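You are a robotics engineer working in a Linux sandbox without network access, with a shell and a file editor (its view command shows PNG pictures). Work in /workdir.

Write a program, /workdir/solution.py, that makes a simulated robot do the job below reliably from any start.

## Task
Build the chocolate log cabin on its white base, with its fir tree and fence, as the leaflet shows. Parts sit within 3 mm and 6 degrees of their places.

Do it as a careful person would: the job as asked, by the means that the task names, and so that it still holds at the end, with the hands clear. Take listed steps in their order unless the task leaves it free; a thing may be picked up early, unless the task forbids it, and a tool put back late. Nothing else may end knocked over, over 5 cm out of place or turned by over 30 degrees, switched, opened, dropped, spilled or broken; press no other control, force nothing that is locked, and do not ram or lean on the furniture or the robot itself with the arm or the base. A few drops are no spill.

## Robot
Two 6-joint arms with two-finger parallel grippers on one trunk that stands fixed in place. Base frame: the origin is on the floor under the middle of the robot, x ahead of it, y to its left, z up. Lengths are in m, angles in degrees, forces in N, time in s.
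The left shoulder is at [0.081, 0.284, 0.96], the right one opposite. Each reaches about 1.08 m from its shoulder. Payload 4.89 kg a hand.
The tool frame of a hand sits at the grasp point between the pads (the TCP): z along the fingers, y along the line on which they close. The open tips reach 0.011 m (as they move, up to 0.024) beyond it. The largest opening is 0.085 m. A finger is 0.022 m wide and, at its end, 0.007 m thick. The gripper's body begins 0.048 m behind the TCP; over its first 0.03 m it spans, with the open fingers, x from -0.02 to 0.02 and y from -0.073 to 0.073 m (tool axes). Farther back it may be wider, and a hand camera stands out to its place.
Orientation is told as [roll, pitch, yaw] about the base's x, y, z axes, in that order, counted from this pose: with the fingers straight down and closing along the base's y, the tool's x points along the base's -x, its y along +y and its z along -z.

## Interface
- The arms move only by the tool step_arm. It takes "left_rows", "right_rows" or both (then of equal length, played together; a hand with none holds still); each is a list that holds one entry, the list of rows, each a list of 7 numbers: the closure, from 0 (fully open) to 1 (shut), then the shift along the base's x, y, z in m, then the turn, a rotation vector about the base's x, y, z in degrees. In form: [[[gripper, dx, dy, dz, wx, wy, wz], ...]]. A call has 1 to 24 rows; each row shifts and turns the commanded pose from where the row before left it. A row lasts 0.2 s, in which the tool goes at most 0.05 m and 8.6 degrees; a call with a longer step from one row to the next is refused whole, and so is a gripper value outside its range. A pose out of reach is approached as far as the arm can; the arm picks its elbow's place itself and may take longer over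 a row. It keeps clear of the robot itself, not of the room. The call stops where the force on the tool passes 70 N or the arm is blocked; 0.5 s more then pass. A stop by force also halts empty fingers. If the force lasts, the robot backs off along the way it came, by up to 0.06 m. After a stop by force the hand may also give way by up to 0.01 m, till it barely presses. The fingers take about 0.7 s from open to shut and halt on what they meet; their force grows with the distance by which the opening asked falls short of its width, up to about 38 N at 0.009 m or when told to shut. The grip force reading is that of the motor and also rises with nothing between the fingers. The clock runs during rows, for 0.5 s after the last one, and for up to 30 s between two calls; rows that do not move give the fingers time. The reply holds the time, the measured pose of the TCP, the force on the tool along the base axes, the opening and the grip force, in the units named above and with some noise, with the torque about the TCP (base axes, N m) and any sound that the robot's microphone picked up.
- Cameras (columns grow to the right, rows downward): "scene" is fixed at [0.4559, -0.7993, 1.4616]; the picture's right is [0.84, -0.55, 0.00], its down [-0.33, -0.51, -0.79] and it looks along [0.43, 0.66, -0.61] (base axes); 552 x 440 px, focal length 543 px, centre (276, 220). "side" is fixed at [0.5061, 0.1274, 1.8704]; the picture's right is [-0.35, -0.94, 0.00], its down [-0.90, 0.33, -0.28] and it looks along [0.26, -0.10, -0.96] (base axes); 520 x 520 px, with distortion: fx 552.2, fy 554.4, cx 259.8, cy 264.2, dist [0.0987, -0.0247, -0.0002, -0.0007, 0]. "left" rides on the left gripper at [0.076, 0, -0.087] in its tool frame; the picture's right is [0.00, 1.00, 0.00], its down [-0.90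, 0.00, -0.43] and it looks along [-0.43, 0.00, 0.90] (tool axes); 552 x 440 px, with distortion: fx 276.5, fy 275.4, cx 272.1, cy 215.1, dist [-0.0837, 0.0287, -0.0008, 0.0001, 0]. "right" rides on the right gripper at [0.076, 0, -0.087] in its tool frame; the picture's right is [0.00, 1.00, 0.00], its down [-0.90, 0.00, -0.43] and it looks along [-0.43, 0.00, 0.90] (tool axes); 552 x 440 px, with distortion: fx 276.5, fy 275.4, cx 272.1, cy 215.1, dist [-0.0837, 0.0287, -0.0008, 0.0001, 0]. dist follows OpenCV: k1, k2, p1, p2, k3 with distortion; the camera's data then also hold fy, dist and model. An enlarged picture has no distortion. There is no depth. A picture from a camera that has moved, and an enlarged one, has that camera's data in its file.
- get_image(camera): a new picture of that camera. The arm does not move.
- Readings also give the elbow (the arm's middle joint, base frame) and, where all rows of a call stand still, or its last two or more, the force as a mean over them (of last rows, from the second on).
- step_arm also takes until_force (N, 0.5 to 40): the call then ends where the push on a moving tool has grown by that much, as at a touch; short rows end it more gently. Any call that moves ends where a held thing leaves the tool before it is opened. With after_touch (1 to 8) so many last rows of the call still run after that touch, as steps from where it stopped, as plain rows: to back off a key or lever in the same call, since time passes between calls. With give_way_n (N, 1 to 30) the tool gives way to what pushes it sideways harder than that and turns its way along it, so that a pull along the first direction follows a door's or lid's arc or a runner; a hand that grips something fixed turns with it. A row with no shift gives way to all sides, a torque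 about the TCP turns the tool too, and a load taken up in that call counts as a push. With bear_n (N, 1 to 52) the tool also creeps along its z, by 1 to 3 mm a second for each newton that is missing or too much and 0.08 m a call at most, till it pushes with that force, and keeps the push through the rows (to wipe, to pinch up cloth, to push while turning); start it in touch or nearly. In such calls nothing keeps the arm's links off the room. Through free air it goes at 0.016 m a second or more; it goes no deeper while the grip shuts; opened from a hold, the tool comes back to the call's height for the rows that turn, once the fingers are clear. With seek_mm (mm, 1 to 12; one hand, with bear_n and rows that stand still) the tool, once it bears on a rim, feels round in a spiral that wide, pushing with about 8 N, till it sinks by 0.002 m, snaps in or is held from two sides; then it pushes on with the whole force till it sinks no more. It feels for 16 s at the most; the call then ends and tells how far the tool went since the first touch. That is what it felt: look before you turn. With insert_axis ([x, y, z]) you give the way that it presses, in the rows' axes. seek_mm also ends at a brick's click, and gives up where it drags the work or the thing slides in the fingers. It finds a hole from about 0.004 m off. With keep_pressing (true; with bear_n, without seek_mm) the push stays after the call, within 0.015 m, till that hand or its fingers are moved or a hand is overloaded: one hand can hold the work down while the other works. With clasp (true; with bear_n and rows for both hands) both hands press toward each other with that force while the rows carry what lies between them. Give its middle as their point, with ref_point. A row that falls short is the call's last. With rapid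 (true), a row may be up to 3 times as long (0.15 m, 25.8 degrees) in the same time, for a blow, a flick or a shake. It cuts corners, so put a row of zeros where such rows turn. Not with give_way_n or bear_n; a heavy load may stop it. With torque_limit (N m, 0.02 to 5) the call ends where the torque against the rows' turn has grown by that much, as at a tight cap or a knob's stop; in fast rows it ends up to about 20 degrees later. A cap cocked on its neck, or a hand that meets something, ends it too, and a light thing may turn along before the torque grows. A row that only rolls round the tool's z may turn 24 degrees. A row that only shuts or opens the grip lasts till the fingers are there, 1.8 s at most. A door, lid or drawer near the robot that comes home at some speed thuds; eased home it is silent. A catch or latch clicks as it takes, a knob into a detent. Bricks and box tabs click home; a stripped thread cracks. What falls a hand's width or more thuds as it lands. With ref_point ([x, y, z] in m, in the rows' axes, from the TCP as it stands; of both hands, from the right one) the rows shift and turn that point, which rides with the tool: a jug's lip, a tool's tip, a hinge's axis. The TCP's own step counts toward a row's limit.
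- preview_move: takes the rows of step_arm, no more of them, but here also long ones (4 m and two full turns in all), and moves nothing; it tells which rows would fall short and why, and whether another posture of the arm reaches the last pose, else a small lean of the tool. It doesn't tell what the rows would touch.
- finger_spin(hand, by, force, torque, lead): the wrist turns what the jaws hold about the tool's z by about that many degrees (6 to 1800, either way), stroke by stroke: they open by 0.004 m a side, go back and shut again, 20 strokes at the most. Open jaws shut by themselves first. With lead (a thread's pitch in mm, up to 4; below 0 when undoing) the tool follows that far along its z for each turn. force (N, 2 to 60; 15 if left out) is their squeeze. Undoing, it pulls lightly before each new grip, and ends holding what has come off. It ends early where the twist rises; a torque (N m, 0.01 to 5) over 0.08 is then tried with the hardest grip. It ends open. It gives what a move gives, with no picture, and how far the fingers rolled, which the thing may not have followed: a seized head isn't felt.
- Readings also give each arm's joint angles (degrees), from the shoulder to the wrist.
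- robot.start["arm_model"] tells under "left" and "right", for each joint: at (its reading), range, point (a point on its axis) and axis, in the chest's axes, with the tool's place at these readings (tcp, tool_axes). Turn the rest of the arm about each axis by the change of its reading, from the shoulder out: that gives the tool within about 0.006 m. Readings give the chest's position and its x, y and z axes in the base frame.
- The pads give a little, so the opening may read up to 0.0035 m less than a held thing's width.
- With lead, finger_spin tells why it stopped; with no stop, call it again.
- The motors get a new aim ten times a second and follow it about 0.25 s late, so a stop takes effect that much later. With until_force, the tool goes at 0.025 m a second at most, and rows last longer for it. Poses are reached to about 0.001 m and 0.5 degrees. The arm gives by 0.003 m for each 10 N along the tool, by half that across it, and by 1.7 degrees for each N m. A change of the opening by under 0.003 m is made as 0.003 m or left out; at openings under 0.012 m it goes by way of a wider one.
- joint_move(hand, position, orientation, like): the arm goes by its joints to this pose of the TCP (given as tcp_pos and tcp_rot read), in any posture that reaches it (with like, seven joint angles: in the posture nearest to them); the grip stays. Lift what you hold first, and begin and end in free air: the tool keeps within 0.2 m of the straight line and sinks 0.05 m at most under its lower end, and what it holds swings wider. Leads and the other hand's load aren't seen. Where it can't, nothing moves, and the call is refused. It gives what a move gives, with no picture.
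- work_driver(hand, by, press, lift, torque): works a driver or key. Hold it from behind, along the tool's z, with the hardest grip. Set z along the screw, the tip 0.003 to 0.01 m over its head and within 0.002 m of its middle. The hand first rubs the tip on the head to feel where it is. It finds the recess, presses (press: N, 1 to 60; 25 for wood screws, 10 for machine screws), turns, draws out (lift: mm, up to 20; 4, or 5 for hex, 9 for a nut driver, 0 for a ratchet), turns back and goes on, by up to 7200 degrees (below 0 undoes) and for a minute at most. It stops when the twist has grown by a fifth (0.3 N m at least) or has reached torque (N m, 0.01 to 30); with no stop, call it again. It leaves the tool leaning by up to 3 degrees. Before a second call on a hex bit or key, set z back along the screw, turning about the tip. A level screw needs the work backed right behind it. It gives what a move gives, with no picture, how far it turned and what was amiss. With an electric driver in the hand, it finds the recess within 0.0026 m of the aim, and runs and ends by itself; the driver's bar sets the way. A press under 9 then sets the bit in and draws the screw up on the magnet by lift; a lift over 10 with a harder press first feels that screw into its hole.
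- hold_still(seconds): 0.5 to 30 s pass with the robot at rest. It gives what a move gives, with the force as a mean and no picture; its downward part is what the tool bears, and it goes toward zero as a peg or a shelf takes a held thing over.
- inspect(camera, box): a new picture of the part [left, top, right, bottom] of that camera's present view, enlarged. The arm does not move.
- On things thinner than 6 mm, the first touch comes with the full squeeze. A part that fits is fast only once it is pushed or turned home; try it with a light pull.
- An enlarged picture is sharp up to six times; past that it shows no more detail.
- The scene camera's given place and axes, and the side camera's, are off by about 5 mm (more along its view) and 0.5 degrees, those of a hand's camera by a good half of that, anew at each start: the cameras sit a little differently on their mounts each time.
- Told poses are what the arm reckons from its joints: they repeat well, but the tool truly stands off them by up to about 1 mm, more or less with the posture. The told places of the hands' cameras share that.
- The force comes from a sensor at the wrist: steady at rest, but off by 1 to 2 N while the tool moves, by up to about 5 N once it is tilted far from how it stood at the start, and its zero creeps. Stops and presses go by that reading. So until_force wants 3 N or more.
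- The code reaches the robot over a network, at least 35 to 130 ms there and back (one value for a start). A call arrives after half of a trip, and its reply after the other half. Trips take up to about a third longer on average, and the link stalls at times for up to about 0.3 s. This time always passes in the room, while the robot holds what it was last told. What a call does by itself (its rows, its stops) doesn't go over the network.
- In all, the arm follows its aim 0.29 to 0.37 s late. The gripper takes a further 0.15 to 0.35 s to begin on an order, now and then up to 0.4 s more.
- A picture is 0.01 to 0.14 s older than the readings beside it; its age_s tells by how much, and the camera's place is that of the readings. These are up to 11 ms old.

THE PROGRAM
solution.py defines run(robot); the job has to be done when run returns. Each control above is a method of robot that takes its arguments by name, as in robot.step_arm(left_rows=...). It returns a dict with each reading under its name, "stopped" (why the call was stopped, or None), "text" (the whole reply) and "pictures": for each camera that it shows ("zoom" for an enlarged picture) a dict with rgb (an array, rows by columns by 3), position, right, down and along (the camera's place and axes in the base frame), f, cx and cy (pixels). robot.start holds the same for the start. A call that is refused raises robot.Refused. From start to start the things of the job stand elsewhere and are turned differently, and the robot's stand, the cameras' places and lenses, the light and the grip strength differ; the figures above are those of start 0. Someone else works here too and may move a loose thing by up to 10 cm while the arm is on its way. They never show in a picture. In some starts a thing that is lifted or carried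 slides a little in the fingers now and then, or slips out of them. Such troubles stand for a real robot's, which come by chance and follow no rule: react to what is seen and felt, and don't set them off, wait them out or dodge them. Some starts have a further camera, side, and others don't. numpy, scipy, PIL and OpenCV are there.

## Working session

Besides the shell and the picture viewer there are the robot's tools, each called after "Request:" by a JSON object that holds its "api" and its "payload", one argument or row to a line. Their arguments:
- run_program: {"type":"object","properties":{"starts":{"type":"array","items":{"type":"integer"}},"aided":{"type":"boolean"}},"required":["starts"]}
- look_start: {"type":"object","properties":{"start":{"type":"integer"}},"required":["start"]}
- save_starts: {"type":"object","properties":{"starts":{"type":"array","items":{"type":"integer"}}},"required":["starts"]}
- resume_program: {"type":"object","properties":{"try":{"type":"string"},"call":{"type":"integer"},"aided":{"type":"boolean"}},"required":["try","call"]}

Start 0 reads:
clock: 0.0
left_tcp_pos: [0.6723, 0.3767, 1.0181]
left_tcp_rot: [0.0, 0.0, 0.0]
left_ft_force: [0.0, 0.0, 0.0]
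left_ft_torque: [0.0, 0.0, 0.0]
left_gripper_width: 0.0852
left_grasp_force: 0.0
left_joint angles: [-8.6, 16.6, 0.0, 89.2, 105.9, 90.0, -8.6]
left_elbow: [0.1811, 0.4311, 1.3671]
right_tcp_pos: [0.5362, -0.1631, 1.0648]
right_tcp_rot: [0.0, 0.0, 0.0]
right_ft_force: [0.0, 0.0, 0.0]
right_ft_torque: [0.0, 0.0, 0.0]
right_gripper_width: 0.0852
right_grasp_force: 0.1
right_joint angles: [14.0, 5.4, 0.0, 95.9, 101.2, 90.0, 14.0]
right_elbow: [0.097, -0.404, 1.383]
chest position: [0.0, -0.0002, 0.96]
chest axes: [[1.0, 0.0, 0.0], [0.0, 1.0, 0.0], [0.0, 0.0, 1.0]]
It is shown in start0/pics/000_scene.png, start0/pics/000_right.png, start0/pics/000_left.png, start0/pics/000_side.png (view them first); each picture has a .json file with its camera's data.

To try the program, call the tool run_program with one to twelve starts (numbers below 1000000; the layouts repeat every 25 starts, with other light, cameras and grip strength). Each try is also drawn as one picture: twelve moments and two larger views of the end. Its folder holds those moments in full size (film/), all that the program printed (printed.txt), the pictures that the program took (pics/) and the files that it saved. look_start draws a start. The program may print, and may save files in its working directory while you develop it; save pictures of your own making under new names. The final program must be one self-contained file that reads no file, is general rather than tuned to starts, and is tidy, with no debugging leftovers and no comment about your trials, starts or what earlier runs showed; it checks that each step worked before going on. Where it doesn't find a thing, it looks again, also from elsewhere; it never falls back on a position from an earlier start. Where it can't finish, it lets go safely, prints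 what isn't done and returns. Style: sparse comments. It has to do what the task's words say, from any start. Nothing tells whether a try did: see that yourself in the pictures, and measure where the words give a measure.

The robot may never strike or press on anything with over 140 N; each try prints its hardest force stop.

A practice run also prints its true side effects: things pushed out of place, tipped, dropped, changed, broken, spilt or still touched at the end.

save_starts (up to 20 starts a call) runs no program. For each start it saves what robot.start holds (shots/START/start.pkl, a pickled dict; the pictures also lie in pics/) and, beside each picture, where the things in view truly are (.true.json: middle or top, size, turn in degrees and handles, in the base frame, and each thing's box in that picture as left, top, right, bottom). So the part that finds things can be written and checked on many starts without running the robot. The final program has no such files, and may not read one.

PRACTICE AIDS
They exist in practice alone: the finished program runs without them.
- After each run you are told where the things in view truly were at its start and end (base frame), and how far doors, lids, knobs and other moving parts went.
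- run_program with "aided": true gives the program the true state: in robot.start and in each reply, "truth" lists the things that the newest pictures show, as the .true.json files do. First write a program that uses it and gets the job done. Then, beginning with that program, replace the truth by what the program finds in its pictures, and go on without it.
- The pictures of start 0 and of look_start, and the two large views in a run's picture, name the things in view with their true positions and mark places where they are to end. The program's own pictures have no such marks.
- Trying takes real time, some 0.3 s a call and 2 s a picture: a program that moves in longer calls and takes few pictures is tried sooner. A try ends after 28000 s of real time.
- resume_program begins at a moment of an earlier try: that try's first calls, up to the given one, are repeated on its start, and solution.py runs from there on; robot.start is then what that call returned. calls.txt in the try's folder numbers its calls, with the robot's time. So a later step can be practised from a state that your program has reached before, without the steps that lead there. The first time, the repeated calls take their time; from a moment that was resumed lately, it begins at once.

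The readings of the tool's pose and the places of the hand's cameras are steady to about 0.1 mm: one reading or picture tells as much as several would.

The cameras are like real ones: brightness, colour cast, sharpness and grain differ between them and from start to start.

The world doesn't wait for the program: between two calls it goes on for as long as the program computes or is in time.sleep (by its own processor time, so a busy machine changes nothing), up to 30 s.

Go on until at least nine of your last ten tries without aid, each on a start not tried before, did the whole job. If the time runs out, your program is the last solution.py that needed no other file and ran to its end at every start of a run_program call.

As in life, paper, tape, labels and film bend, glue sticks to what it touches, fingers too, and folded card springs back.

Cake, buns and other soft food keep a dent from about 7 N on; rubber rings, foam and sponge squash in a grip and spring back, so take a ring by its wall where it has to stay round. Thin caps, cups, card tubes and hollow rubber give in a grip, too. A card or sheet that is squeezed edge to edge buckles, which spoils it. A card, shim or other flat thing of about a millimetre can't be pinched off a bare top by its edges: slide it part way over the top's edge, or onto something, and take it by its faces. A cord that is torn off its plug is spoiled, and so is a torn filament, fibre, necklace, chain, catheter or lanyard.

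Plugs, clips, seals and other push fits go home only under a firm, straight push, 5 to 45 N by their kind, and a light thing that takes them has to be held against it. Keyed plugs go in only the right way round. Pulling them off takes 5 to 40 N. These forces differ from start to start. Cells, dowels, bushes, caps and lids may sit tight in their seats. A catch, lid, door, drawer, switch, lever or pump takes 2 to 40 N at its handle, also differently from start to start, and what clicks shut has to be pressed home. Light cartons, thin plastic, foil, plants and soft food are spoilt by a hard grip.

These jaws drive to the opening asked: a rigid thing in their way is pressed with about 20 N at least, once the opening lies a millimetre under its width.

```bash
cd /workdir; ls -laR . | head -50; cat start0/pics/*.json; nproc
```

```text
.:
total 16
drwxr-xr-x  4 agent agent 4096 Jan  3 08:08 .
drwxr-xr-x 22 root  root  4096 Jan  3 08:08 ..
drwxr-xr-x  2 agent agent 4096 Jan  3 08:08 pics
drwxr-xr-x  3 agent agent 4096 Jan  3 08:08 start0

./pics:
total 8
drwxr-xr-x 2 agent agent 4096 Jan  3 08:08 .
drwxr-xr-x 4 agent agent 4096 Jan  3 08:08 ..

./start0:
total 12
drwxr-xr-x 3 agent agent 4096 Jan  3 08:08 .
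drwxr-xr-x 4 agent agent 4096 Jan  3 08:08 ..
drwxr-xr-x 2 agent agent 4096 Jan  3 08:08 pics

./start0/pics:
total 1412
drwxr-xr-x 2 agent agent   4096 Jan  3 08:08 .
drwxr-xr-x 3 agent agent   4096 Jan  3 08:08 ..
-rw-r--r-- 1 agent agent    276 Jan  1  1970 000_left.json
-rw-r--r-- 1 agent agent 305046 Jan  1  1970 000_left.png
-rw-r--r-- 1 agent agent    277 Jan  1  1970 000_right.json
-rw-r--r-- 1 agent agent 334373 Jan  1  1970 000_right.png
-rw-r--r-- 1 agent agent    197 Jan  1  1970 000_scene.json
-rw-r--r-- 1 agent agent 342292 Jan  1  1970 000_scene.png
-rw-r--r-- 1 agent agent    278 Jan  1  1970 000_side.json
-rw-r--r-- 1 agent agent 432173 Jan  1  1970 000_side.png
{"position": [0.5954, 0.3758, 1.1034], "right": [-0.0004, 1.0, -0.0009], "down": [0.9024, 0.0007, 0.4308], "along": [0.4308, -0.0007, -0.9024], "f": 276.5, "cx": 272.1, "cy": 215.1, "fy": 275.4, "dist": [-0.0837, 0.0287, -0.0008, 0.0001, 0], "model": "radial", "age_s": 0.098}{"position": [0.4594, -0.1631, 1.1523], "right": [-0.0014, 1.0, -0.0011], "down": [0.9025, 0.0017, 0.4308], "along": [0.4308, -0.0004, -0.9025], "f": 276.5, "cx": 272.1, "cy": 215.1, "fy": 275.4, "dist": [-0.0837, 0.0287, -0.0008, 0.0001, 0], "model": "radial", "age_s": 0.096}{"position": [0.4559, -0.7993, 1.4616], "right": [0.8381, -0.5455, 0.0], "down": [-0.3321, -0.5103, -0.7933], "along": [0.4327, 0.6648, -0.6089], "f": 542.9, "cx": 276.0, "cy": 220.0, "age_s": 0.1}{"position": [0.5061, 0.1274, 1.8704], "right": [-0.3471, -0.9378, 0.0], "down": [-0.9006, 0.3333, -0.2791], "along": [0.2618, -0.0969, -0.9603], "f": 552.2, "cx": 259.8, "cy": 264.2, "fy": 554.4, "dist": [0.0987, -0.0247, -0.0002, -0.0007, 0], "model": "radial", "age_s": 0.11}2
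```

View /workdir/start0/pics/000_scene.png

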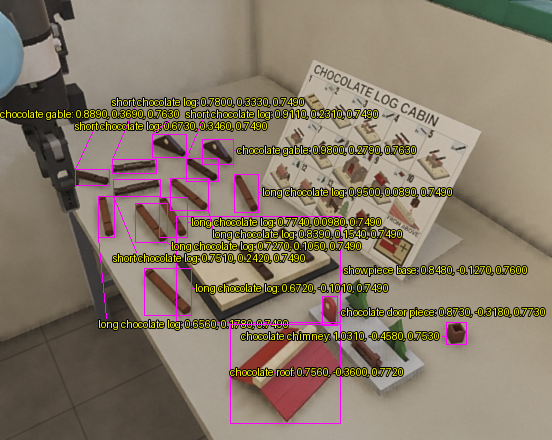

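View /workdir/start0/pics/000_right.png

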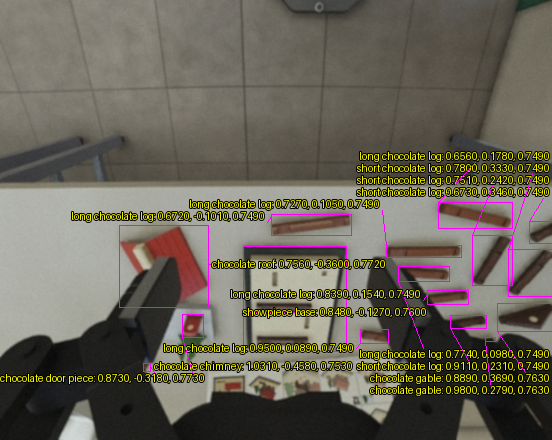

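View /workdir/start0/pics/000_left.png

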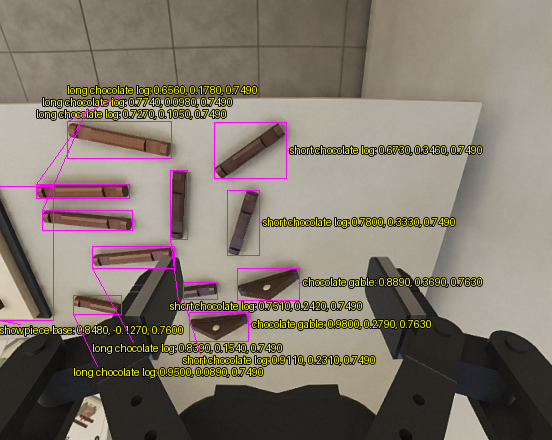

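View /workdir/start0/pics/000_side.png

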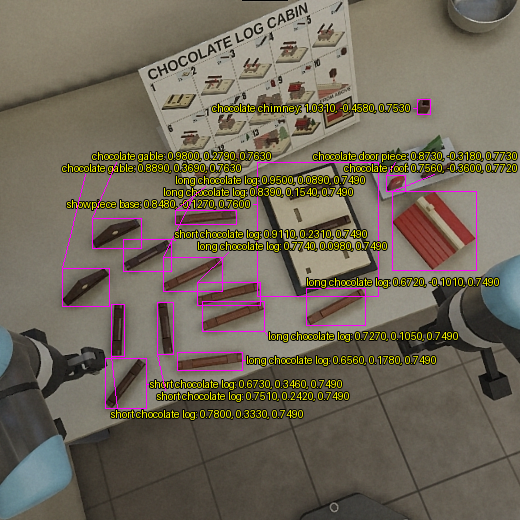

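Request:
{"api": "save_starts", "payload": {
  "starts": [0,1,2,3,4,5,6,7,8,9,10,11]
}}

```text
shots/0: start.pkl, pics/000_scene.true.json, pics/000_right.true.json, pics/000_left.true.json, pics/000_side.true.json
shots/1: start.pkl, pics/000_scene.true.json, pics/000_right.true.json, pics/000_left.true.json, pics/000_side.true.json
shots/2: start.pkl, pics/000_scene.true.json, pics/000_right.true.json, pics/000_left.true.json, pics/000_side.true.json
shots/3: start.pkl, pics/000_scene.true.json, pics/000_right.true.json, pics/000_left.true.json, pics/000_side.true.json
shots/4: start.pkl, pics/000_scene.true.json, pics/000_right.true.json, pics/000_left.true.json, pics/000_side.true.json
shots/5: start.pkl, pics/000_scene.true.json, pics/000_right.true.json, pics/000_left.true.json, pics/000_side.true.json
shots/6: start.pkl, pics/000_scene.true.json, pics/000_right.true.json, pics/000_left.true.json, pics/000_side.true.json
shots/7: start.pkl, pics/000_scene.true.json, pics/000_right.true.json, pics/000_left.true.json, pics/000_side.true.json
shots/8: start.pkl, pics/000_scene.true.json, pics/000_right.true.json, pics/000_left.true.json, pics/000_side.true.json
shots/9: start.pkl, pics/000_scene.true.json, pics/000_right.true.json, pics/000_left.true.json, pics/000_side.true.json
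shots/10: start.pkl, pics/000_scene.true.json, pics/000_right.true.json, pics/000_left.true.json, pics/000_side.true.json
shots/11: start.pkl, pics/000_scene.true.json, pics/000_right.true.json, pics/000_left.true.json, pics/000_side.true.json
```

```bash
cd /workdir; ls -R shots | head -40; cat shots/0/pics/*side*.true.json; python3 -c "
import pickle
d=pickle.load(open('shots/0/start.pkl','rb'))
for k,v in d.items():
    if k!='pictures': print(k,v)
for k,v in d['pictures'].items(): print(k,{a:b for a,b in v.items() if a!='rgb'})
"; python3 -V; pip list 2>/dev/null
```

```text
shots:
0
1
10
11
2
3
4
5
6
7
8
9

shots/0:
pics
start.pkl

shots/0/pics:
000_left.json
000_left.png
000_left.true.json
000_right.json
000_right.png
000_right.true.json
000_scene.json
000_scene.png
000_scene.true.json
000_side.json
000_side.png
000_side.true.json

shots/1:
pics
start.pkl

shots/1/pics:
000_left.json
000_left.png
000_left.true.json
{"time_s": 0.0, "things": [{"name": "showpiece base", "centre": [0.848, -0.127, 0.76], "size": [0.26, 0.18, 0.039], "yaw": 179.0, "tilt": 0, "foot_top_z": [0.74, 0.779], "box": [257, 162, 378, 296]}, {"name": "long chocolate log", "centre": [0.672, -0.101, 0.749], "size": [0.129, 0.018, 0.018], "yaw": 98.0, "tilt": 0, "foot_top_z": [0.74, 0.758], "box": [306, 288, 365, 325]}, {"name": "long chocolate log", "centre": [0.727, 0.105, 0.749], "size": [0.129, 0.018, 0.018], "yaw": 90.0, "tilt": 0, "foot_top_z": [0.74, 0.758], "box": [202, 301, 264, 331]}, {"name": "short chocolate log", "centre": [0.673, 0.346, 0.749], "size": [0.103, 0.018, 0.018], "yaw": 125.0, "tilt": 0, "foot_top_z": [0.74, 0.758], "box": [105, 358, 146, 408]}, {"name": "short chocolate log", "centre": [0.751, 0.242, 0.749], "size": [0.103, 0.018, 0.018], "yaw": 169.0, "tilt": 0, "foot_top_z":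 [0.74, 0.758], "box": [157, 302, 173, 354]}, {"name": "long chocolate log", "centre": [0.774, 0.098, 0.749], "size": [0.129, 0.018, 0.018], "yaw": -96.0, "tilt": 0, "foot_top_z": [0.74, 0.758], "box": [197, 282, 260, 305]}, {"name": "long chocolate log", "centre": [0.839, 0.154, 0.749], "size": [0.129, 0.018, 0.018], "yaw": -83.0, "tilt": 0, "foot_top_z": [0.74, 0.758], "box": [163, 257, 222, 291]}, {"name": "short chocolate log", "centre": [0.911, 0.231, 0.749], "size": [0.103, 0.018, 0.018], "yaw": 100.0, "tilt": 0, "foot_top_z": [0.74, 0.758], "box": [123, 239, 171, 271]}, {"name": "short chocolate log", "centre": [0.78, 0.333, 0.749], "size": [0.103, 0.018, 0.018], "yaw": -18.0, "tilt": 0, "foot_top_z": [0.74, 0.758], "box": [111, 304, 124, 356]}, {"name": "long chocolate log", "centre": [0.656, 0.178, 0.749], "size": [0.129, 0.018, 0.018], "yaw": 77.0, "tilt": 0, "foot_top_z": [0.74, 0.758], "box": [177, 352, 242, 370]}, {"name": "long chocolate log", "centre": [0.95, 0.089, 0.749], "size": [0.129, 0.018, 0.018], "yaw": -104.0, "tilt": 0, "foot_top_z": [0.74, 0.758], "box": [175, 210, 236, 224]}, {"name": "chocolate gable", "centre": [0.889, 0.369, 0.763], "size": [0.103, 0.018, 0.046], "yaw": 110.0, "tilt": 0, "foot_top_z": [0.74, 0.786], "box": [62, 268, 109, 306]}, {"name": "chocolate gable", "centre": [0.98, 0.279, 0.763], "size": [0.103, 0.018, 0.046], "yaw": -81.0, "tilt": 0, "foot_top_z": [0.74, 0.786], "box": [92, 218, 141, 248]}, {"name": "chocolate roof", "centre": [0.756, -0.36, 0.772], "size": [0.132, 0.116, 0.065], "yaw": 16.0, "tilt": 0, "foot_top_z": [0.74, 0.805], "box": [392, 191, 476, 270]}, {"name": "chocolate chimney", "centre": [1.031, -0.458, 0.753], "size": [0.021, 0.021, 0.026], "yaw": -112.0, "tilt": 0, "foot_top_z": [0.74, 0.766], "box": [417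, 99, 430, 114]}, {"name": "chocolate door piece", "centre": [0.873, -0.318, 0.773], "size": [0.03, 0.008, 0.055], "yaw": -91.0, "tilt": 0, "foot_top_z": [0.746, 0.801], "box": [386, 175, 405, 191]}]}stopped None
text clock: 0.0
left_tcp_pos: [0.6723, 0.3767, 1.0181]
left_tcp_rot: [0.0, 0.0, 0.0]
left_ft_force: [0.0, 0.0, 0.0]
left_ft_torque: [0.0, 0.0, 0.0]
left_gripper_width: 0.0852
left_grasp_force: 0.0
left_joint angles: [-8.6, 16.6, 0.0, 89.2, 105.9, 90.0, -8.6]
left_elbow: [0.1811, 0.4311, 1.3671]
right_tcp_pos: [0.5362, -0.1631, 1.0648]
right_tcp_rot: [0.0, 0.0, 0.0]
right_ft_force: [0.0, 0.0, 0.0]
right_ft_torque: [0.0, 0.0, 0.0]
right_gripper_width: 0.0852
right_grasp_force: 0.1
right_joint angles: [14.0, 5.4, 0.0, 95.9, 101.2, 90.0, 14.0]
right_elbow: [0.097, -0.404, 1.383]
chest position: [0.0, -0.0002, 0.96]
chest axes: [[1.0, 0.0, 0.0], [0.0, 1.0, 0.0], [0.0, 0.0, 1.0]]
clock 0.0
left_tcp_pos [0.6723, 0.3767, 1.0181]
left_tcp_rot [0.0, 0.0, 0.0]
left_ft_force [0.0, 0.0, 0.0]
left_ft_torque [0.0, 0.0, 0.0]
left_gripper_width 0.0852
left_grasp_force 0.0
left_joint angles [-8.6, 16.6, 0.0, 89.2, 105.9, 90.0, -8.6]
left_elbow [0.1811, 0.4311, 1.3671]
right_tcp_pos [0.5362, -0.1631, 1.0648]
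right_tcp_rot [0.0, 0.0, 0.0]
right_ft_force [0.0, 0.0, 0.0]
right_ft_torque [0.0, 0.0, 0.0]
right_gripper_width 0.0852
right_grasp_force 0.1
right_joint angles [14.0, 5.4, 0.0, 95.9, 101.2, 90.0, 14.0]
right_elbow [0.097, -0.404, 1.383]
chest position [0.0, -0.0002, 0.96]
chest axes [[1.0, 0.0, 0.0], [0.0, 1.0, 0.0], [0.0, 0.0, 1.0]]
arm_model {'left': {'at': [-8.56, 16.65, 0.0, 89.22, 105.87, 89.99, -8.58], 'range': [[-170.0, 170.0], [-95.0, 112.0], [0.0, 0.0], [2.0, 164.0], [-66.0, 273.0], [-170.0, 170.0], [-175.0, 175.0]], 'point': [[0.06, 0.42, 0.0], [0.0805, 0.2835, 0.0], [0.0805, 0.2835, 0.0], [0.1815, 0.4312, 0.4072], [0.5543, 0.4873, 0.3], [0.5732, 0.3617, 0.3], [0.6721, 0.3766, 0.2]], 'axis': [[0.0, 0.0, -1.0], [-0.1488, 0.9889, 0.0], [0.0, 0.0, 0.0], [-0.1488, 0.9889, 0.0], [0.1488, -0.9889, 0.0], [0.9889, 0.1488, 0.0001], [-0.0001, 0.0002, 1.0]], 'slides': [False, False, False, False, False, False, False], 'tcp': [0.6721, 0.3766, 0.058], 'tool_axes': [[-1.0, 0.0003, -0.0001], [0.0003, 1.0, -0.0002], [0.0001, -0.0002, -1.0]]}, 'right': {'at': [14.02, 5.36, 0.0, 95.85, 101.22, 90.01, 13.98], 'range': [[-170.0, 170.0], [-95.0, 112.0], [0.0, 0.0], [2.0, 164.0], [-66.0, 273.0], [-170.0, 170.0], [-175.0, 175.0]], 'point': [[0.06, -0.42, 0.0], [0.0266, -0.2861, 0.0], [0.0266, -0.2861, 0.0], [0.0968, -0.4036, 0.4231], [0.4699, -0.3105, 0.3469], [0.4391, -0.1872, 0.3469], [0.5362, -0.163, 0.247]], 'axis': [[0.0, 0.0, 1.0], [-0.2422, 0.9702, 0.0], [0.0, 0.0, 0.0], [-0.2422, 0.9702, 0.0], [0.2422, -0.9702, 0.0], [-0.9702, -0.2422, -0.0002], [0.0003, -0.0002, -1.0]], 'slides': [False, False, False, False, False, False, False], 'tcp': [0.5362, -0.1631, 0.1049], 'tool_axes': [[-1.0, -0.0007, -0.0003], [-0.0007, 1.0, -0.0002], [0.0003, -0.0002, -1.0]]}}
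scene {'position': array([ 0.4559, -0.7993,  1.4616]), 'right': array([ 0.8381, -0.5455,  0.    ]), 'down': array([-0.3321, -0.5103, -0.7933]), 'along': array([ 0.4327,  0.6648, -0.6089]), 'f': 542.9, 'cx': 276.0, 'cy': 220.0, 'age_s': 0.1}
right {'position': array([ 0.4594, -0.1631,  1.1523]), 'right': array([-0.0014,  1.    , -0.0011]), 'down': array([0.9025, 0.0017, 0.4308]), 'along': array([ 4.308e-01, -4.000e-04, -9.025e-01]), 'f': 276.5, 'cx': 272.1, 'cy': 215.1, 'fy': 275.4, 'dist': array([-0.0837,  0.0287, -0.0008,  0.0001,  0.    ]), 'model': 'radial', 'age_s': 0.096}
left {'position': array([0.5954, 0.3758, 1.1034]), 'right': array([-4.e-04,  1.e+00, -9.e-04]), 'down': array([9.024e-01, 7.000e-04, 4.308e-01]), 'along': array([ 4.308e-01, -7.000e-04, -9.024e-01]), 'f': 276.5, 'cx': 272.1, 'cy': 215.1, 'fy': 275.4, 'dist': array([-0.0837,  0.0287, -0.0008,  0.0001,  0.    ]), 'model': 'radial', 'age_s': 0.098}
side {'position': array([0.5061, 0.1274, 1.8704]), 'right': array([-0.3471, -0.9378,  0.    ]), 'down': array([-0.9006,  0.3333, -0.2791]), 'along': array([ 0.2618, -0.0969, -0.9603]), 'f': 552.2, 'cx': 259.8, 'cy': 264.2, 'fy': 554.4, 'dist': array([ 0.0987, -0.0247, -0.0002, -0.0007,  0.    ]), 'model': 'radial', 'age_s': 0.11}
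Python 3.13.15
```

```bash
cd /workdir; mkdir -p tmp; cat > mont.py <<'E'
import sys, cv2, numpy as np
def mont(files, out, cols=3, scale=1.0):
    ims=[cv2.imread(f) if isinstance(f,str) else f for f in files]
    ims=[cv2.resize(i,None,fx=scale,fy=scale,interpolation=cv2.INTER_AREA if scale<1 else cv2.INTER_CUBIC) for i in ims]
    h=max(i.shape[0] for i in ims); w=max(i.shape[1] for i in ims)
    rows=(len(ims)+cols-1)//cols
    M=np.zeros((rows*h,cols*w,3),np.uint8)
    for k,i in enumerate(ims):
        M[(k//cols)*h:(k//cols)*h+i.shape[0],(k%cols)*w:(k%cols)*w+i.shape[1]]=i
    cv2.imwrite(out,M)
if __name__=='__main__':
    mont(sys.argv[4:],sys.argv[1],int(sys.argv[2]),float(sys.argv[3]))
E
python3 mont.py tmp/m.png 3 1 shots/{0,1,2,3,4,5}/pics/000_scene.png; python3 mont.py tmp/m2.png 3 1 shots/{6,7,8,9,10,11}/pics/000_scene.png; python3 -c "
import cv2,scipy,numpy;print(cv2.__version__,scipy.__version__,numpy.__version__)"; free -g; which gcc g++ cc
```

```text
4.12.0 1.16.1 2.3.5
               total        used        free      shared  buff/cache   available
Mem:               3           0           3           0           0           3
Swap:              0           0           0which: no gcc in (/usr/local/sbin:/usr/local/bin:/usr/sbin:/usr/bin:/sbin:/bin)
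which: no g++ in (/usr/local/sbin:/usr/local/bin:/usr/sbin:/usr/bin:/sbin:/bin)
which: no cc in (/usr/local/sbin:/usr/local/bin:/usr/sbin:/usr/bin:/sbin:/bin)
```

View /workdir/tmp/m.png

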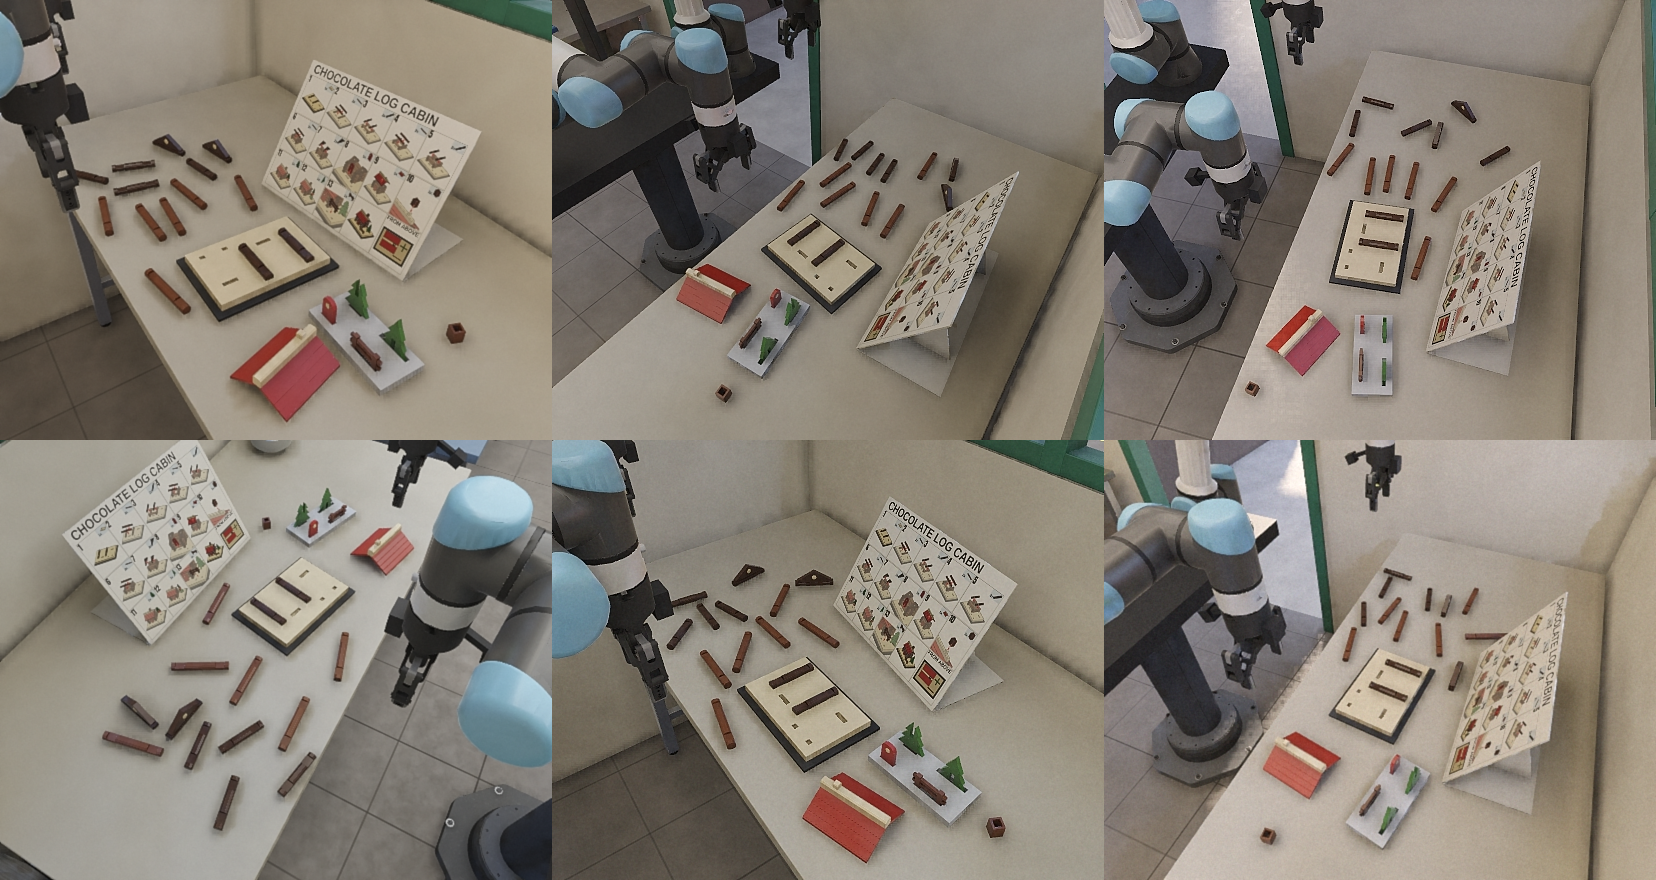

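View /workdir/tmp/m2.png

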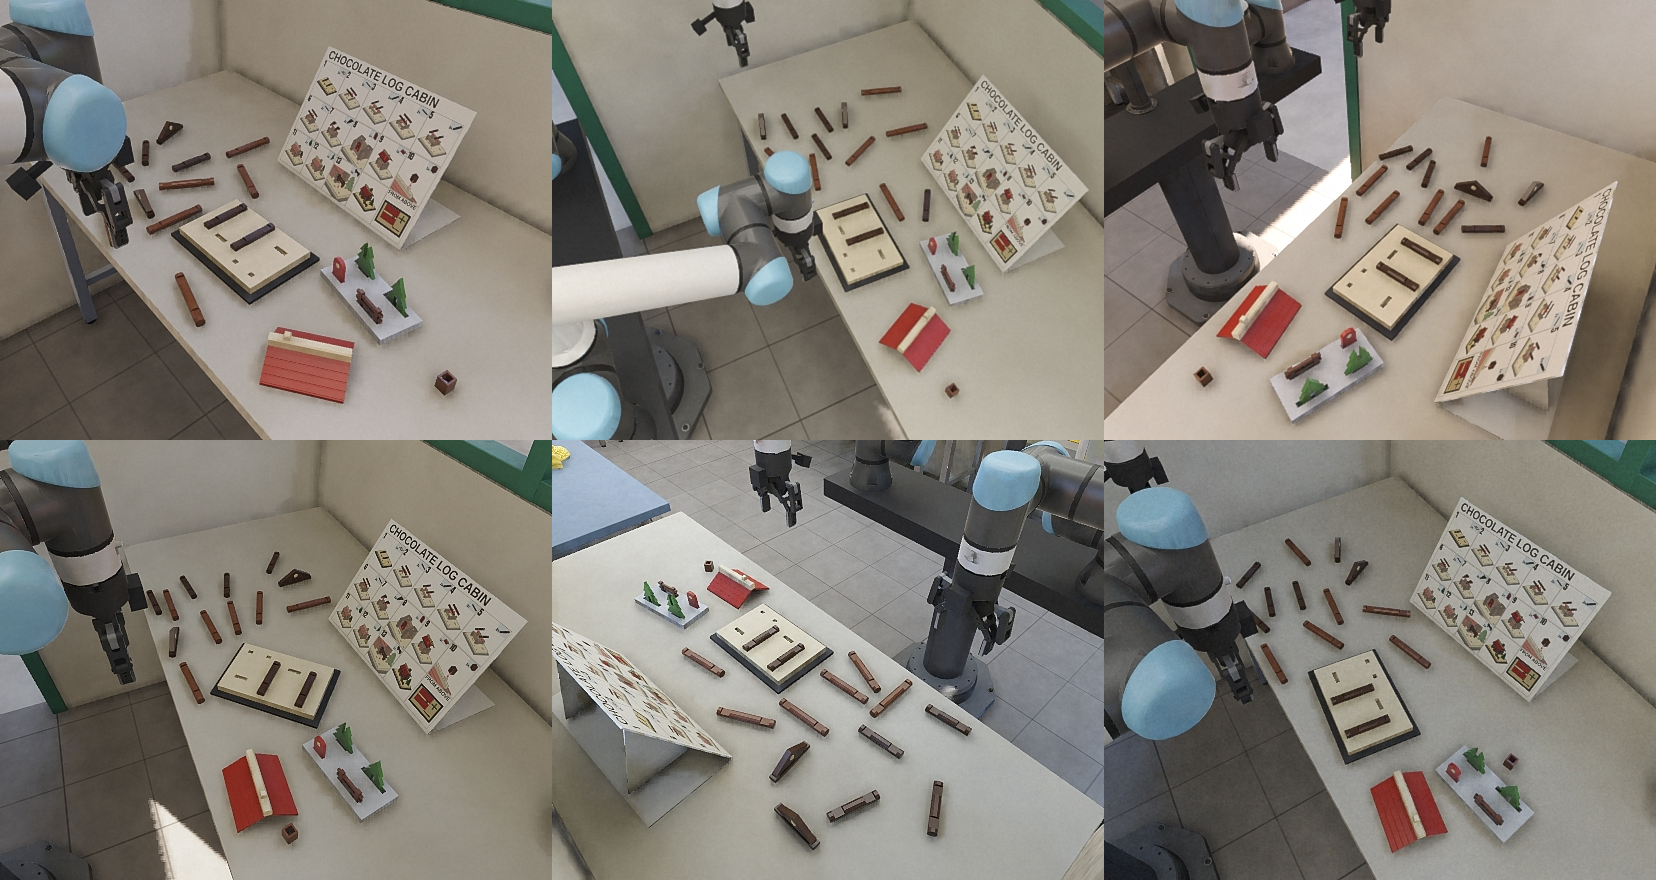

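Request:
{"api": "save_starts", "payload": {
  "starts": [12,13,14,15,16,17,18,19,20,21,22,23,24]
}}

```text
shots/12: start.pkl, pics/000_scene.true.json, pics/000_right.true.json, pics/000_left.true.json, pics/000_side.true.json
shots/13: start.pkl, pics/000_scene.true.json, pics/000_right.true.json, pics/000_left.true.json, pics/000_side.true.json
shots/14: start.pkl, pics/000_scene.true.json, pics/000_right.true.json, pics/000_left.true.json, pics/000_side.true.json
shots/15: start.pkl, pics/000_scene.true.json, pics/000_right.true.json, pics/000_left.true.json, pics/000_side.true.json
shots/16: start.pkl, pics/000_scene.true.json, pics/000_right.true.json, pics/000_left.true.json, pics/000_side.true.json
shots/17: start.pkl, pics/000_scene.true.json, pics/000_right.true.json, pics/000_left.true.json, pics/000_side.true.json
shots/18: start.pkl, pics/000_scene.true.json, pics/000_right.true.json, pics/000_left.true.json, pics/000_side.true.json
shots/19: start.pkl, pics/000_scene.true.json, pics/000_right.true.json, pics/000_left.true.json, pics/000_side.true.json
shots/20: start.pkl, pics/000_scene.true.json, pics/000_right.true.json, pics/000_left.true.json, pics/000_side.true.json
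shots/21: start.pkl, pics/000_scene.true.json, pics/000_right.true.json, pics/000_left.true.json, pics/000_side.true.json
shots/22: start.pkl, pics/000_scene.true.json, pics/000_right.true.json, pics/000_left.true.json, pics/000_side.true.json
shots/23: start.pkl, pics/000_scene.true.json, pics/000_right.true.json, pics/000_left.true.json, pics/000_side.true.json
shots/24: start.pkl, pics/000_scene.true.json, pics/000_right.true.json, pics/000_left.true.json, pics/000_side.true.json
```

```bash
cd /workdir; cat > tab.py <<'E'
import json,glob,pickle,numpy as np
def truth(s):
    T={}
    for f in glob.glob(f'shots/{s}/pics/*.true.json'):
        for t in json.load(open(f))['things']:
            T[(t['name'],tuple(t.get('centre',t.get('top',[0]))))]=t
    return list(T.values())
if __name__=='__main__':
  names={}
  for s in range(25):
    T=truth(s)
    d=pickle.load(open(f'shots/{s}/start.pkl','rb'))
    for t in T: names.setdefault(t['name'],[]).append(t)
    b=[t for t in T if 'base' in t['name']][0]
    dd=[t for t in T if 'door' in t['name']]
    print(s,len(T),b['centre'],b['yaw'],b['size'],dd and (dd[0]['centre'],dd[0]['yaw']),d['chest position'],d['left_tcp_pos'],d['right_tcp_pos'],d['pictures']['left']['f'], d['pictures']['right']['f'])
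  for n,L in names.items():
    c=np.array([t['centre'] for t in L]); print(n,len(L),c.min(0),c.max(0),set(tuple(t['size']) for t in L), set(k for t in L for k in t))
E
python3 tab.py
cat > solution.py <<'E'
import numpy as np
def run(robot):
    r=robot.inspect(camera="scene", box=[255,55,485,285])
    print(r['text'])
    for box in ([290,70,382,162],[350,90,442,182],[390,110,482,202],[260,110,352,202],[310,140,402,232],[360,180,452,272],[260,150,352,242]):
        robot.inspect(camera="scene", box=box)
    robot.inspect(camera="side", box=[250,160,390,300])
    robot.inspect(camera="scene", box=[300,270,430,400])
    robot.inspect(camera="scene", box=[220,310,350,430])
    robot.inspect(camera="scene", box=[100,120,240,250])
    print(robot.start.get('truth'))
    print(dir(robot))
E
```

```text
0 16 [0.848, -0.127, 0.76] 179.0 [0.26, 0.18, 0.039] ([0.873, -0.318, 0.773], -91.0) [0.0, -0.0002, 0.96] [0.6723, 0.3767, 1.0181] [0.5362, -0.1631, 1.0648] 276.5 276.5
1 16 [0.852, -0.076, 0.76] -8.0 [0.26, 0.18, 0.039] ([0.851, -0.241, 0.773], -83.0) [-0.0, -0.0001, 0.9599] [0.5381, 0.2548, 1.0794] [0.6766, -0.1588, 0.995] 276.5 276.5
2 16 [0.817, -0.024, 0.76] -86.0 [0.26, 0.18, 0.039] ([0.853, -0.26, 0.773], -77.0) [-0.0001, -0.0001, 0.96] [0.5524, 0.3028, 1.0658] [0.613, -0.2245, 1.0741] 276.5 276.5
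3 16 [0.837, -0.055, 0.76] -103.0 [0.26, 0.18, 0.039] ([0.902, -0.286, 0.773], -108.0) [-0.0001, -0.0001, 0.9599] [0.5097, 0.2331, 1.0736] [0.682, -0.2537, 0.9968] 276.5 276.5
4 16 [0.808, -0.15, 0.76] -90.0 [0.26, 0.18, 0.039] ([0.855, -0.354, 0.773], -83.0) [-0.0001, 0.0, 0.9598] [0.6672, 0.3153, 1.0519] [0.5155, -0.2199, 1.0577] 276.5 276.5
5 16 [0.829, -0.024, 0.76] -95.0 [0.26, 0.18, 0.039] ([0.932, -0.223, 0.773], -102.0) [0.0001, 0.0001, 0.96] [0.6548, 0.3707, 1.0519] [0.6844, -0.2666, 1.035] 276.5 276.5
6 16 [0.825, -0.074, 0.76] -88.0 [0.26, 0.18, 0.039] ([0.903, -0.266, 0.773], -102.0) [0.0001, -0.0001, 0.9598] [0.5225, 0.2911, 1.0098] [0.54, -0.151, 1.001] 276.5 276.5
7 16 [0.735, -0.163, 0.76] -93.0 [0.26, 0.18, 0.039] ([0.891, -0.279, 0.773], -97.0) [0.0002, -0.0, 0.9602] [0.6118, 0.2841, 1.0752] [0.5224, -0.2938, 0.9965] 276.5 276.5
8 16 [0.871, -0.094, 0.76] -95.0 [0.26, 0.18, 0.039] ([0.885, -0.285, 0.773], -113.0) [-0.0, -0.0001, 0.96] [0.5582, 0.2799, 1.0435] [0.6745, -0.2418, 1.0618] 276.5 276.5
9 16 [0.845, -0.007, 0.76] 135.0 [0.26, 0.18, 0.039] ([0.848, -0.224, 0.773], -81.0) [-0.0001, -0.0, 0.96] [0.5009, 0.3474, 1.0117] [0.5424, -0.1431, 1.076] 276.5 276.5
10 16 [0.795, -0.06, 0.76] -87.0 [0.26, 0.18, 0.039] ([0.857, -0.306, 0.773], -78.0) [0.0001, 0.0001, 0.9599] [0.6826, 0.3625, 0.9984] [0.6669, -0.1568, 1.0093] 276.5 276.5
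11 16 [0.771, -0.112, 0.76] 82.0 [0.26, 0.18, 0.039] ([0.842, -0.37, 0.773], -82.0) [-0.0001, 0.0002, 0.9601] [0.5343, 0.2926, 1.0788] [0.5378, -0.1589, 1.091] 276.5 276.5
12 16 [0.732, -0.067, 0.76] -93.0 [0.26, 0.18, 0.039] ([0.889, -0.284, 0.773], -76.0) [0.0, 0.0, 0.9598] [0.6525, 0.4026, 1.0888] [0.5397, -0.1504, 1.0265] 276.5 276.5
13 16 [0.777, -0.135, 0.76] 87.0 [0.26, 0.18, 0.039] ([0.859, -0.356, 0.773], -83.0) [0.0001, 0.0, 0.9601] [0.603, 0.2447, 1.0771] [0.6993, -0.3465, 0.9955] 276.5 276.5
14 16 [0.771, -0.04, 0.76] -99.0 [0.26, 0.18, 0.039] ([0.9, -0.298, 0.773], -118.0) [-0.0001, 0.0001, 0.96] [0.5157, 0.2202, 1.0844] [0.6256, -0.2084, 1.0801] 276.5 276.5
15 16 [0.83, -0.121, 0.76] 23.0 [0.26, 0.18, 0.039] ([0.854, -0.354, 0.773], -73.0) [0.0, 0.0001, 0.9601] [0.5143, 0.2986, 1.0604] [0.6499, -0.2726, 1.0156] 276.5 276.5
16 16 [0.807, 0.005, 0.76] -97.0 [0.26, 0.18, 0.039] ([0.878, -0.201, 0.773], -117.0) [-0.0001, -0.0001, 0.9602] [0.6187, 0.404, 1.006] [0.5509, -0.102, 1.0603] 276.5 276.5
17 16 [0.788, -0.176, 0.76] -22.0 [0.26, 0.18, 0.039] ([0.933, -0.386, 0.773], -91.0) [-0.0001, -0.0001, 0.9601] [0.598, 0.321, 1.0524] [0.3912, -0.6052, 0.996] 276.5 276.5
18 16 [0.858, -0.1, 0.76] -90.0 [0.26, 0.18, 0.039] ([0.943, -0.31, 0.773], -112.0) [0.0, -0.0001, 0.9601] [0.5776, 0.2098, 1.0387] [0.5101, -0.2327, 1.0474] 276.5 276.5
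19 16 [0.791, -0.048, 0.76] -174.0 [0.26, 0.18, 0.039] ([0.845, -0.207, 0.773], -92.0) [0.0001, 0.0001, 0.9599] [0.5431, 0.3412, 1.0288] [0.5413, -0.1462, 1.0216] 276.5 276.5
20 16 [0.843, 0.064, 0.76] -84.0 [0.26, 0.18, 0.039] ([0.861, -0.213, 0.773], -66.0) [0.0001, -0.0, 0.9599] [0.5047, 0.3795, 1.0102] [0.5856, -0.1485, 1.027] 276.5 276.5
21 16 [0.81, -0.135, 0.76] -95.0 [0.26, 0.18, 0.039] ([0.81, -0.407, 0.773], -86.0) [-0.0001, 0.0002, 0.96] [0.5198, 0.2088, 1.0848] [0.6683, -0.3539, 1.0361] 276.5 276.5
22 16 [0.772, -0.111, 0.76] -180.0 [0.26, 0.18, 0.039] ([0.857, -0.31, 0.773], -82.0) [-0.0, -0.0, 0.96] [0.6939, 0.2874, 1.0349] [0.5289, -0.1858, 1.0118] 276.5 276.5
23 16 [0.847, -0.112, 0.76] 36.0 [0.26, 0.18, 0.039] ([0.847, -0.337, 0.773], -87.0) [-0.0001, 0.0001, 0.9599] [0.5907, 0.2897, 1.0451] [0.5853, -0.1934, 0.9969] 276.5 276.5
24 16 [0.753, 0.004, 0.76] -84.0 [0.26, 0.18, 0.039] ([0.835, -0.263, 0.773], -88.0) [-0.0001, 0.0001, 0.9602] [0.5399, 0.2771, 0.9949] [0.6455, -0.0965, 0.9956] 276.5 276.5
showpiece base 25 [ 0.732 -0.176  0.76 ] [0.871 0.064 0.76 ] {(0.26, 0.18, 0.039)} {'name', 'yaw', 'tilt', 'centre', 'box', 'size', 'foot_top_z'}
long chocolate log 150 [ 0.639 -0.221  0.749] [1.091 0.546 0.749] {(0.129, 0.018, 0.018)} {'name', 'yaw', 'tilt', 'centre', 'box', 'size', 'foot_top_z'}
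short chocolate log 100 [ 0.625 -0.146  0.749] [1.085 0.541 0.749] {(0.103, 0.018, 0.018)} {'name', 'yaw', 'tilt', 'centre', 'box', 'size', 'foot_top_z'}
chocolate gable 50 [0.656 0.027 0.763] [1.088 0.548 0.763] {(0.103, 0.018, 0.046)} {'name', 'yaw', 'tilt', 'centre', 'box', 'size', 'foot_top_z'}
chocolate roof 25 [ 0.697 -0.464  0.772] [ 0.786 -0.233  0.772] {(0.132, 0.116, 0.065)} {'name', 'yaw', 'tilt', 'centre', 'box', 'size', 'foot_top_z'}
chocolate chimney 25 [ 0.655 -0.644  0.753] [ 1.036 -0.169  0.753] {(0.021, 0.021, 0.026)} {'name', 'yaw', 'tilt', 'centre', 'box', 'size', 'foot_top_z'}
chocolate door piece 25 [ 0.81  -0.407  0.773] [ 0.943 -0.201  0.773] {(0.03, 0.008, 0.055)} {'name', 'yaw', 'tilt', 'centre', 'box', 'size', 'foot_top_z'}
```

Request:
{"api": "run_program", "payload": {
  "starts": [0],
  "aided": true
}}

```text
start 0: the program ran to its end; ended at 1 s after 12 calls; force stops 0; side effects: none; picture: runs/003_start0/film.png
truly, at the start (base frame, m): showpiece base middle [0.848, -0.127, 0.76], turned 179.0 degrees; long chocolate log middle [0.672, -0.101, 0.749], turned 98.0 degrees; long chocolate log middle [0.727, 0.105, 0.749], turned 90.0 degrees; short chocolate log middle [0.673, 0.346, 0.749], turned 125.0 degrees; short chocolate log middle [0.751, 0.242, 0.749], turned 169.0 degrees; long chocolate log middle [0.774, 0.098, 0.749], turned -96.0 degrees; long chocolate log middle [0.839, 0.154, 0.749], turned -83.0 degrees; short chocolate log middle [0.911, 0.231, 0.749], turned 100.0 degrees; short chocolate log middle [0.78, 0.333, 0.749], turned -18.0 degrees; long chocolate log middle [0.656, 0.178, 0.749], turned 77.0 degrees; long chocolate log middle [0.95, 0.089, 0.749], turned -104.0 degrees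; chocolate gable middle [0.889, 0.369, 0.763], turned 110.0 degrees; chocolate gable middle [0.98, 0.279, 0.763], turned -81.0 degrees; chocolate roof middle [0.756, -0.36, 0.772], turned 16.0 degrees; chocolate chimney middle [1.031, -0.458, 0.753], turned -112.0 degrees; chocolate door piece middle [0.873, -0.318, 0.773], turned -91.0 degrees
truly, at the end (base frame, m): showpiece base middle [0.848, -0.127, 0.76], turned 179.0 degrees; long chocolate log middle [0.672, -0.101, 0.749], turned 98.0 degrees; long chocolate log middle [0.727, 0.105, 0.749], turned 90.0 degrees; short chocolate log middle [0.673, 0.346, 0.749], turned 125.0 degrees; short chocolate log middle [0.751, 0.242, 0.749], turned 169.0 degrees; long chocolate log middle [0.774, 0.098, 0.749], turned -96.0 degrees; long chocolate log middle [0.839, 0.154, 0.749], turned -83.0 degrees; short chocolate log middle [0.911, 0.231, 0.749], turned 100.0 degrees; short chocolate log middle [0.78, 0.333, 0.749], turned -18.0 degrees; long chocolate log middle [0.656, 0.178, 0.749], turned 77.0 degrees; long chocolate log middle [0.95, 0.089, 0.749], turned -104.0 degrees; chocolate gable middle [0.889, 0.369, 0.763], turned 110.0 degrees; chocolate gable middle [0.98, 0.279, 0.763], turned -81.0 degrees; chocolate roof middle [0.756, -0.36, 0.772], turned 16.0 degrees; chocolate chimney middle [1.031, -0.458, 0.753], turned -112.0 degrees; chocolate door piece middle [0.873, -0.318, 0.773], turned -91.0 degrees
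, 0.018, 0.018], 'yaw': 90.0, 'tilt': 0, 'foot_top_z': [0.74, 0.758]}, {'name': 'short chocolate log', 'centre': [0.673, 0.346, 0.749], 'size': [0.103, 0.018, 0.018], 'yaw': 125.0, 'tilt': 0, 'foot_top_z': [0.74, 0.758]}, {'name': 'short chocolate log', 'centre': [0.751, 0.242, 0.749], 'size': [0.103, 0.018, 0.018], 'yaw': 169.0, 'tilt': 0, 'foot_top_z': [0.74, 0.758]}, {'name': 'long chocolate log', 'centre': [0.774, 0.098, 0.749], 'size': [0.129, 0.018, 0.018], 'yaw': -96.0, 'tilt': 0, 'foot_top_z': [0.74, 0.758]}, {'name': 'long chocolate log', 'centre': [0.839, 0.154, 0.749], 'size': [0.129, 0.018, 0.018], 'yaw': -83.0, 'tilt': 0, 'foot_top_z': [0.74, 0.758]}, {'name': 'short chocolate log', 'centre': [0.911, 0.231, 0.749], 'size': [0.103, 0.018, 0.018], 'yaw': 100.0, 'tilt': 0, 'foot_top_z': [0.74, 0.758]}, {'name': 'short chocolate log', 'centre': [0.78, 0.333, 0.749], 'size': [0.103, 0.018, 0.018], 'yaw': -18.0, 'tilt': 0, 'foot_top_z': [0.74, 0.758]}, {'name': 'long chocolate log', 'centre': [0.656, 0.178, 0.749], 'size': [0.129, 0.018, 0.018], 'yaw': 77.0, 'tilt': 0, 'foot_top_z': [0.74, 0.758]}, {'name': 'long chocolate log', 'centre': [0.95, 0.089, 0.749], 'size': [0.129, 0.018, 0.018], 'yaw': -104.0, 'tilt': 0, 'foot_top_z': [0.74, 0.758]}, {'name': 'chocolate gable', 'centre': [0.889, 0.369, 0.763], 'size': [0.103, 0.018, 0.046], 'yaw': 110.0, 'tilt': 0, 'foot_top_z': [0.74, 0.786]}, {'name': 'chocolate gable', 'centre': [0.98, 0.279, 0.763], 'size': [0.103, 0.018, 0.046], 'yaw': -81.0, 'tilt': 0, 'foot_top_z': [0.74, 0.786]}, {'name': 'chocolate roof', 'centre': [0.756, -0.36, 0.772], 'size': [0.132, 0.116, 0.065], 'yaw': 16.0, 'tilt': 0, 'foot_top_z': [0.74, 0.805]}, {'name': 'chocolate chimney', 'centre': [1.031, -0.458, 0.753], 'size': [0.021, 0.021, 0.026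], 'yaw': -112.0, 'tilt': 0, 'foot_top_z': [0.74, 0.766]}, {'name': 'chocolate door piece', 'centre': [0.873, -0.318, 0.773], 'size': [0.03, 0.008, 0.055], 'yaw': -91.0, 'tilt': 0, 'foot_top_z': [0.746, 0.801]}]
['Refused', '__class__', '__copy__', '__deepcopy__', '__delattr__', '__dict__', '__dir__', '__doc__', '__eq__', '__firstlineno__', '__format__', '__ge__', '__getattr__', '__getattribute__', '__getstate__', '__gt__', '__hash__', '__init__', '__init_subclass__', '__le__', '__lt__', '__module__', '__ne__', '__new__', '__reduce__', '__reduce_ex__', '__repr__', '__setattr__', '__sizeof__', '__static_attributes__', '__str__', '__subclasshook__', '__weakref__', '_answer', '_n', 'start']
```

```bash
cd /workdir; ls runs/003_start0 runs/003_start0/pics; head -c 1500 runs/003_start0/printed.txt; cat runs/003_start0/pics/001*.json; file runs/003_start0/pics/*.png
```

```text
runs/003_start0:
calls.txt
film
film.png
pics
printed.txt
solution.py

runs/003_start0/pics:
000_left.json
000_left.png
000_right.json
000_right.png
000_scene.json
000_scene.png
000_side.json
000_side.png
001_zoom.json
001_zoom.png
002_zoom.json
002_zoom.png
003_zoom.json
003_zoom.png
004_zoom.json
004_zoom.png
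005_zoom.json
005_zoom.png
006_zoom.json
006_zoom.png
007_zoom.json
007_zoom.png
008_zoom.json
008_zoom.png
009_zoom.json
009_zoom.png
010_zoom.json
010_zoom.png
011_zoom.json
011_zoom.png
012_zoom.json
012_zoom.png
1.91 times; it has an f, cx and cy of its own
[{'name': 'showpiece base', 'centre': [0.848, -0.127, 0.76], 'size': [0.26, 0.18, 0.039], 'yaw': 179.0, 'tilt': 0, 'foot_top_z': [0.74, 0.779]}, {'name': 'long chocolate log', 'centre': [0.672, -0.101, 0.749], 'size': [0.129, 0.018, 0.018], 'yaw': 98.0, 'tilt': 0, 'foot_top_z': [0.74, 0.758]}, {'name': 'long chocolate log', 'centre': [0.727, 0.105, 0.749], 'size': [0.129, 0.018, 0.018], 'yaw': 90.0, 'tilt': 0, 'foot_top_z': [0.74, 0.758]}, {'name': 'short chocolate log', 'centre': [0.673, 0.346, 0.749], 'size': [0.103, 0.018, 0.018], 'yaw': 125.0, 'tilt': 0, 'foot_top_z': [0.74, 0.758]}, {'name': 'short chocolate log', 'centre': [0.751, 0.242, 0.749], 'size': [0.103, 0.018, 0.018], 'yaw': 169.0, 'tilt': 0, 'foot_top_z': [0.74, 0.758]}, {'name': 'long chocolate log', 'centre': [0.774, 0.098, 0.749], 'size': [0.129, 0.018, 0.018], 'yaw': -96.0, 'tilt': 0, 'foot_top_z': [0.74, 0.758]}, {'name': 'long chocolate log', 'centre': [0.839, 0.154, 0.749], 'size': [0.129, 0.018, 0.018], 'yaw': -83.0, 'tilt': 0, 'foot_top_z': [0.74, 0.758]}, {'name': 'short chocolate log', 'centre': [0.911, 0.231, 0.749], 'size': [0.103, 0.018, 0.018], 'yaw': 100.0, 'tilt': 0, 'foot_top_z': [0.74, 0.758]}, {'name': 'short chocolate log', 'centre': [0.78, 0.333, 0.749], 'size': [0.103, 0.018, 0.018], 'yaw': -18.0, 'tilt': 0, 'foot_top_z': [0.74, 0.758]}, {'name': 'long chocolate log', 'centre': [0.656, 0.178, 0.749], 'size': [0.129, 0.018, 0.018], 'yaw': 77.0,{"position": [0.4559, -0.7993, 1.4616], "right": [0.8381, -0.5455, 0.0], "down": [-0.3321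, -0.5103, -0.7933], "along": [0.4327, 0.6648, -0.6089], "f": 1038.7, "cx": 96.2, "cy": 315.7, "age_s": 0.103}bash: file: command not found
```

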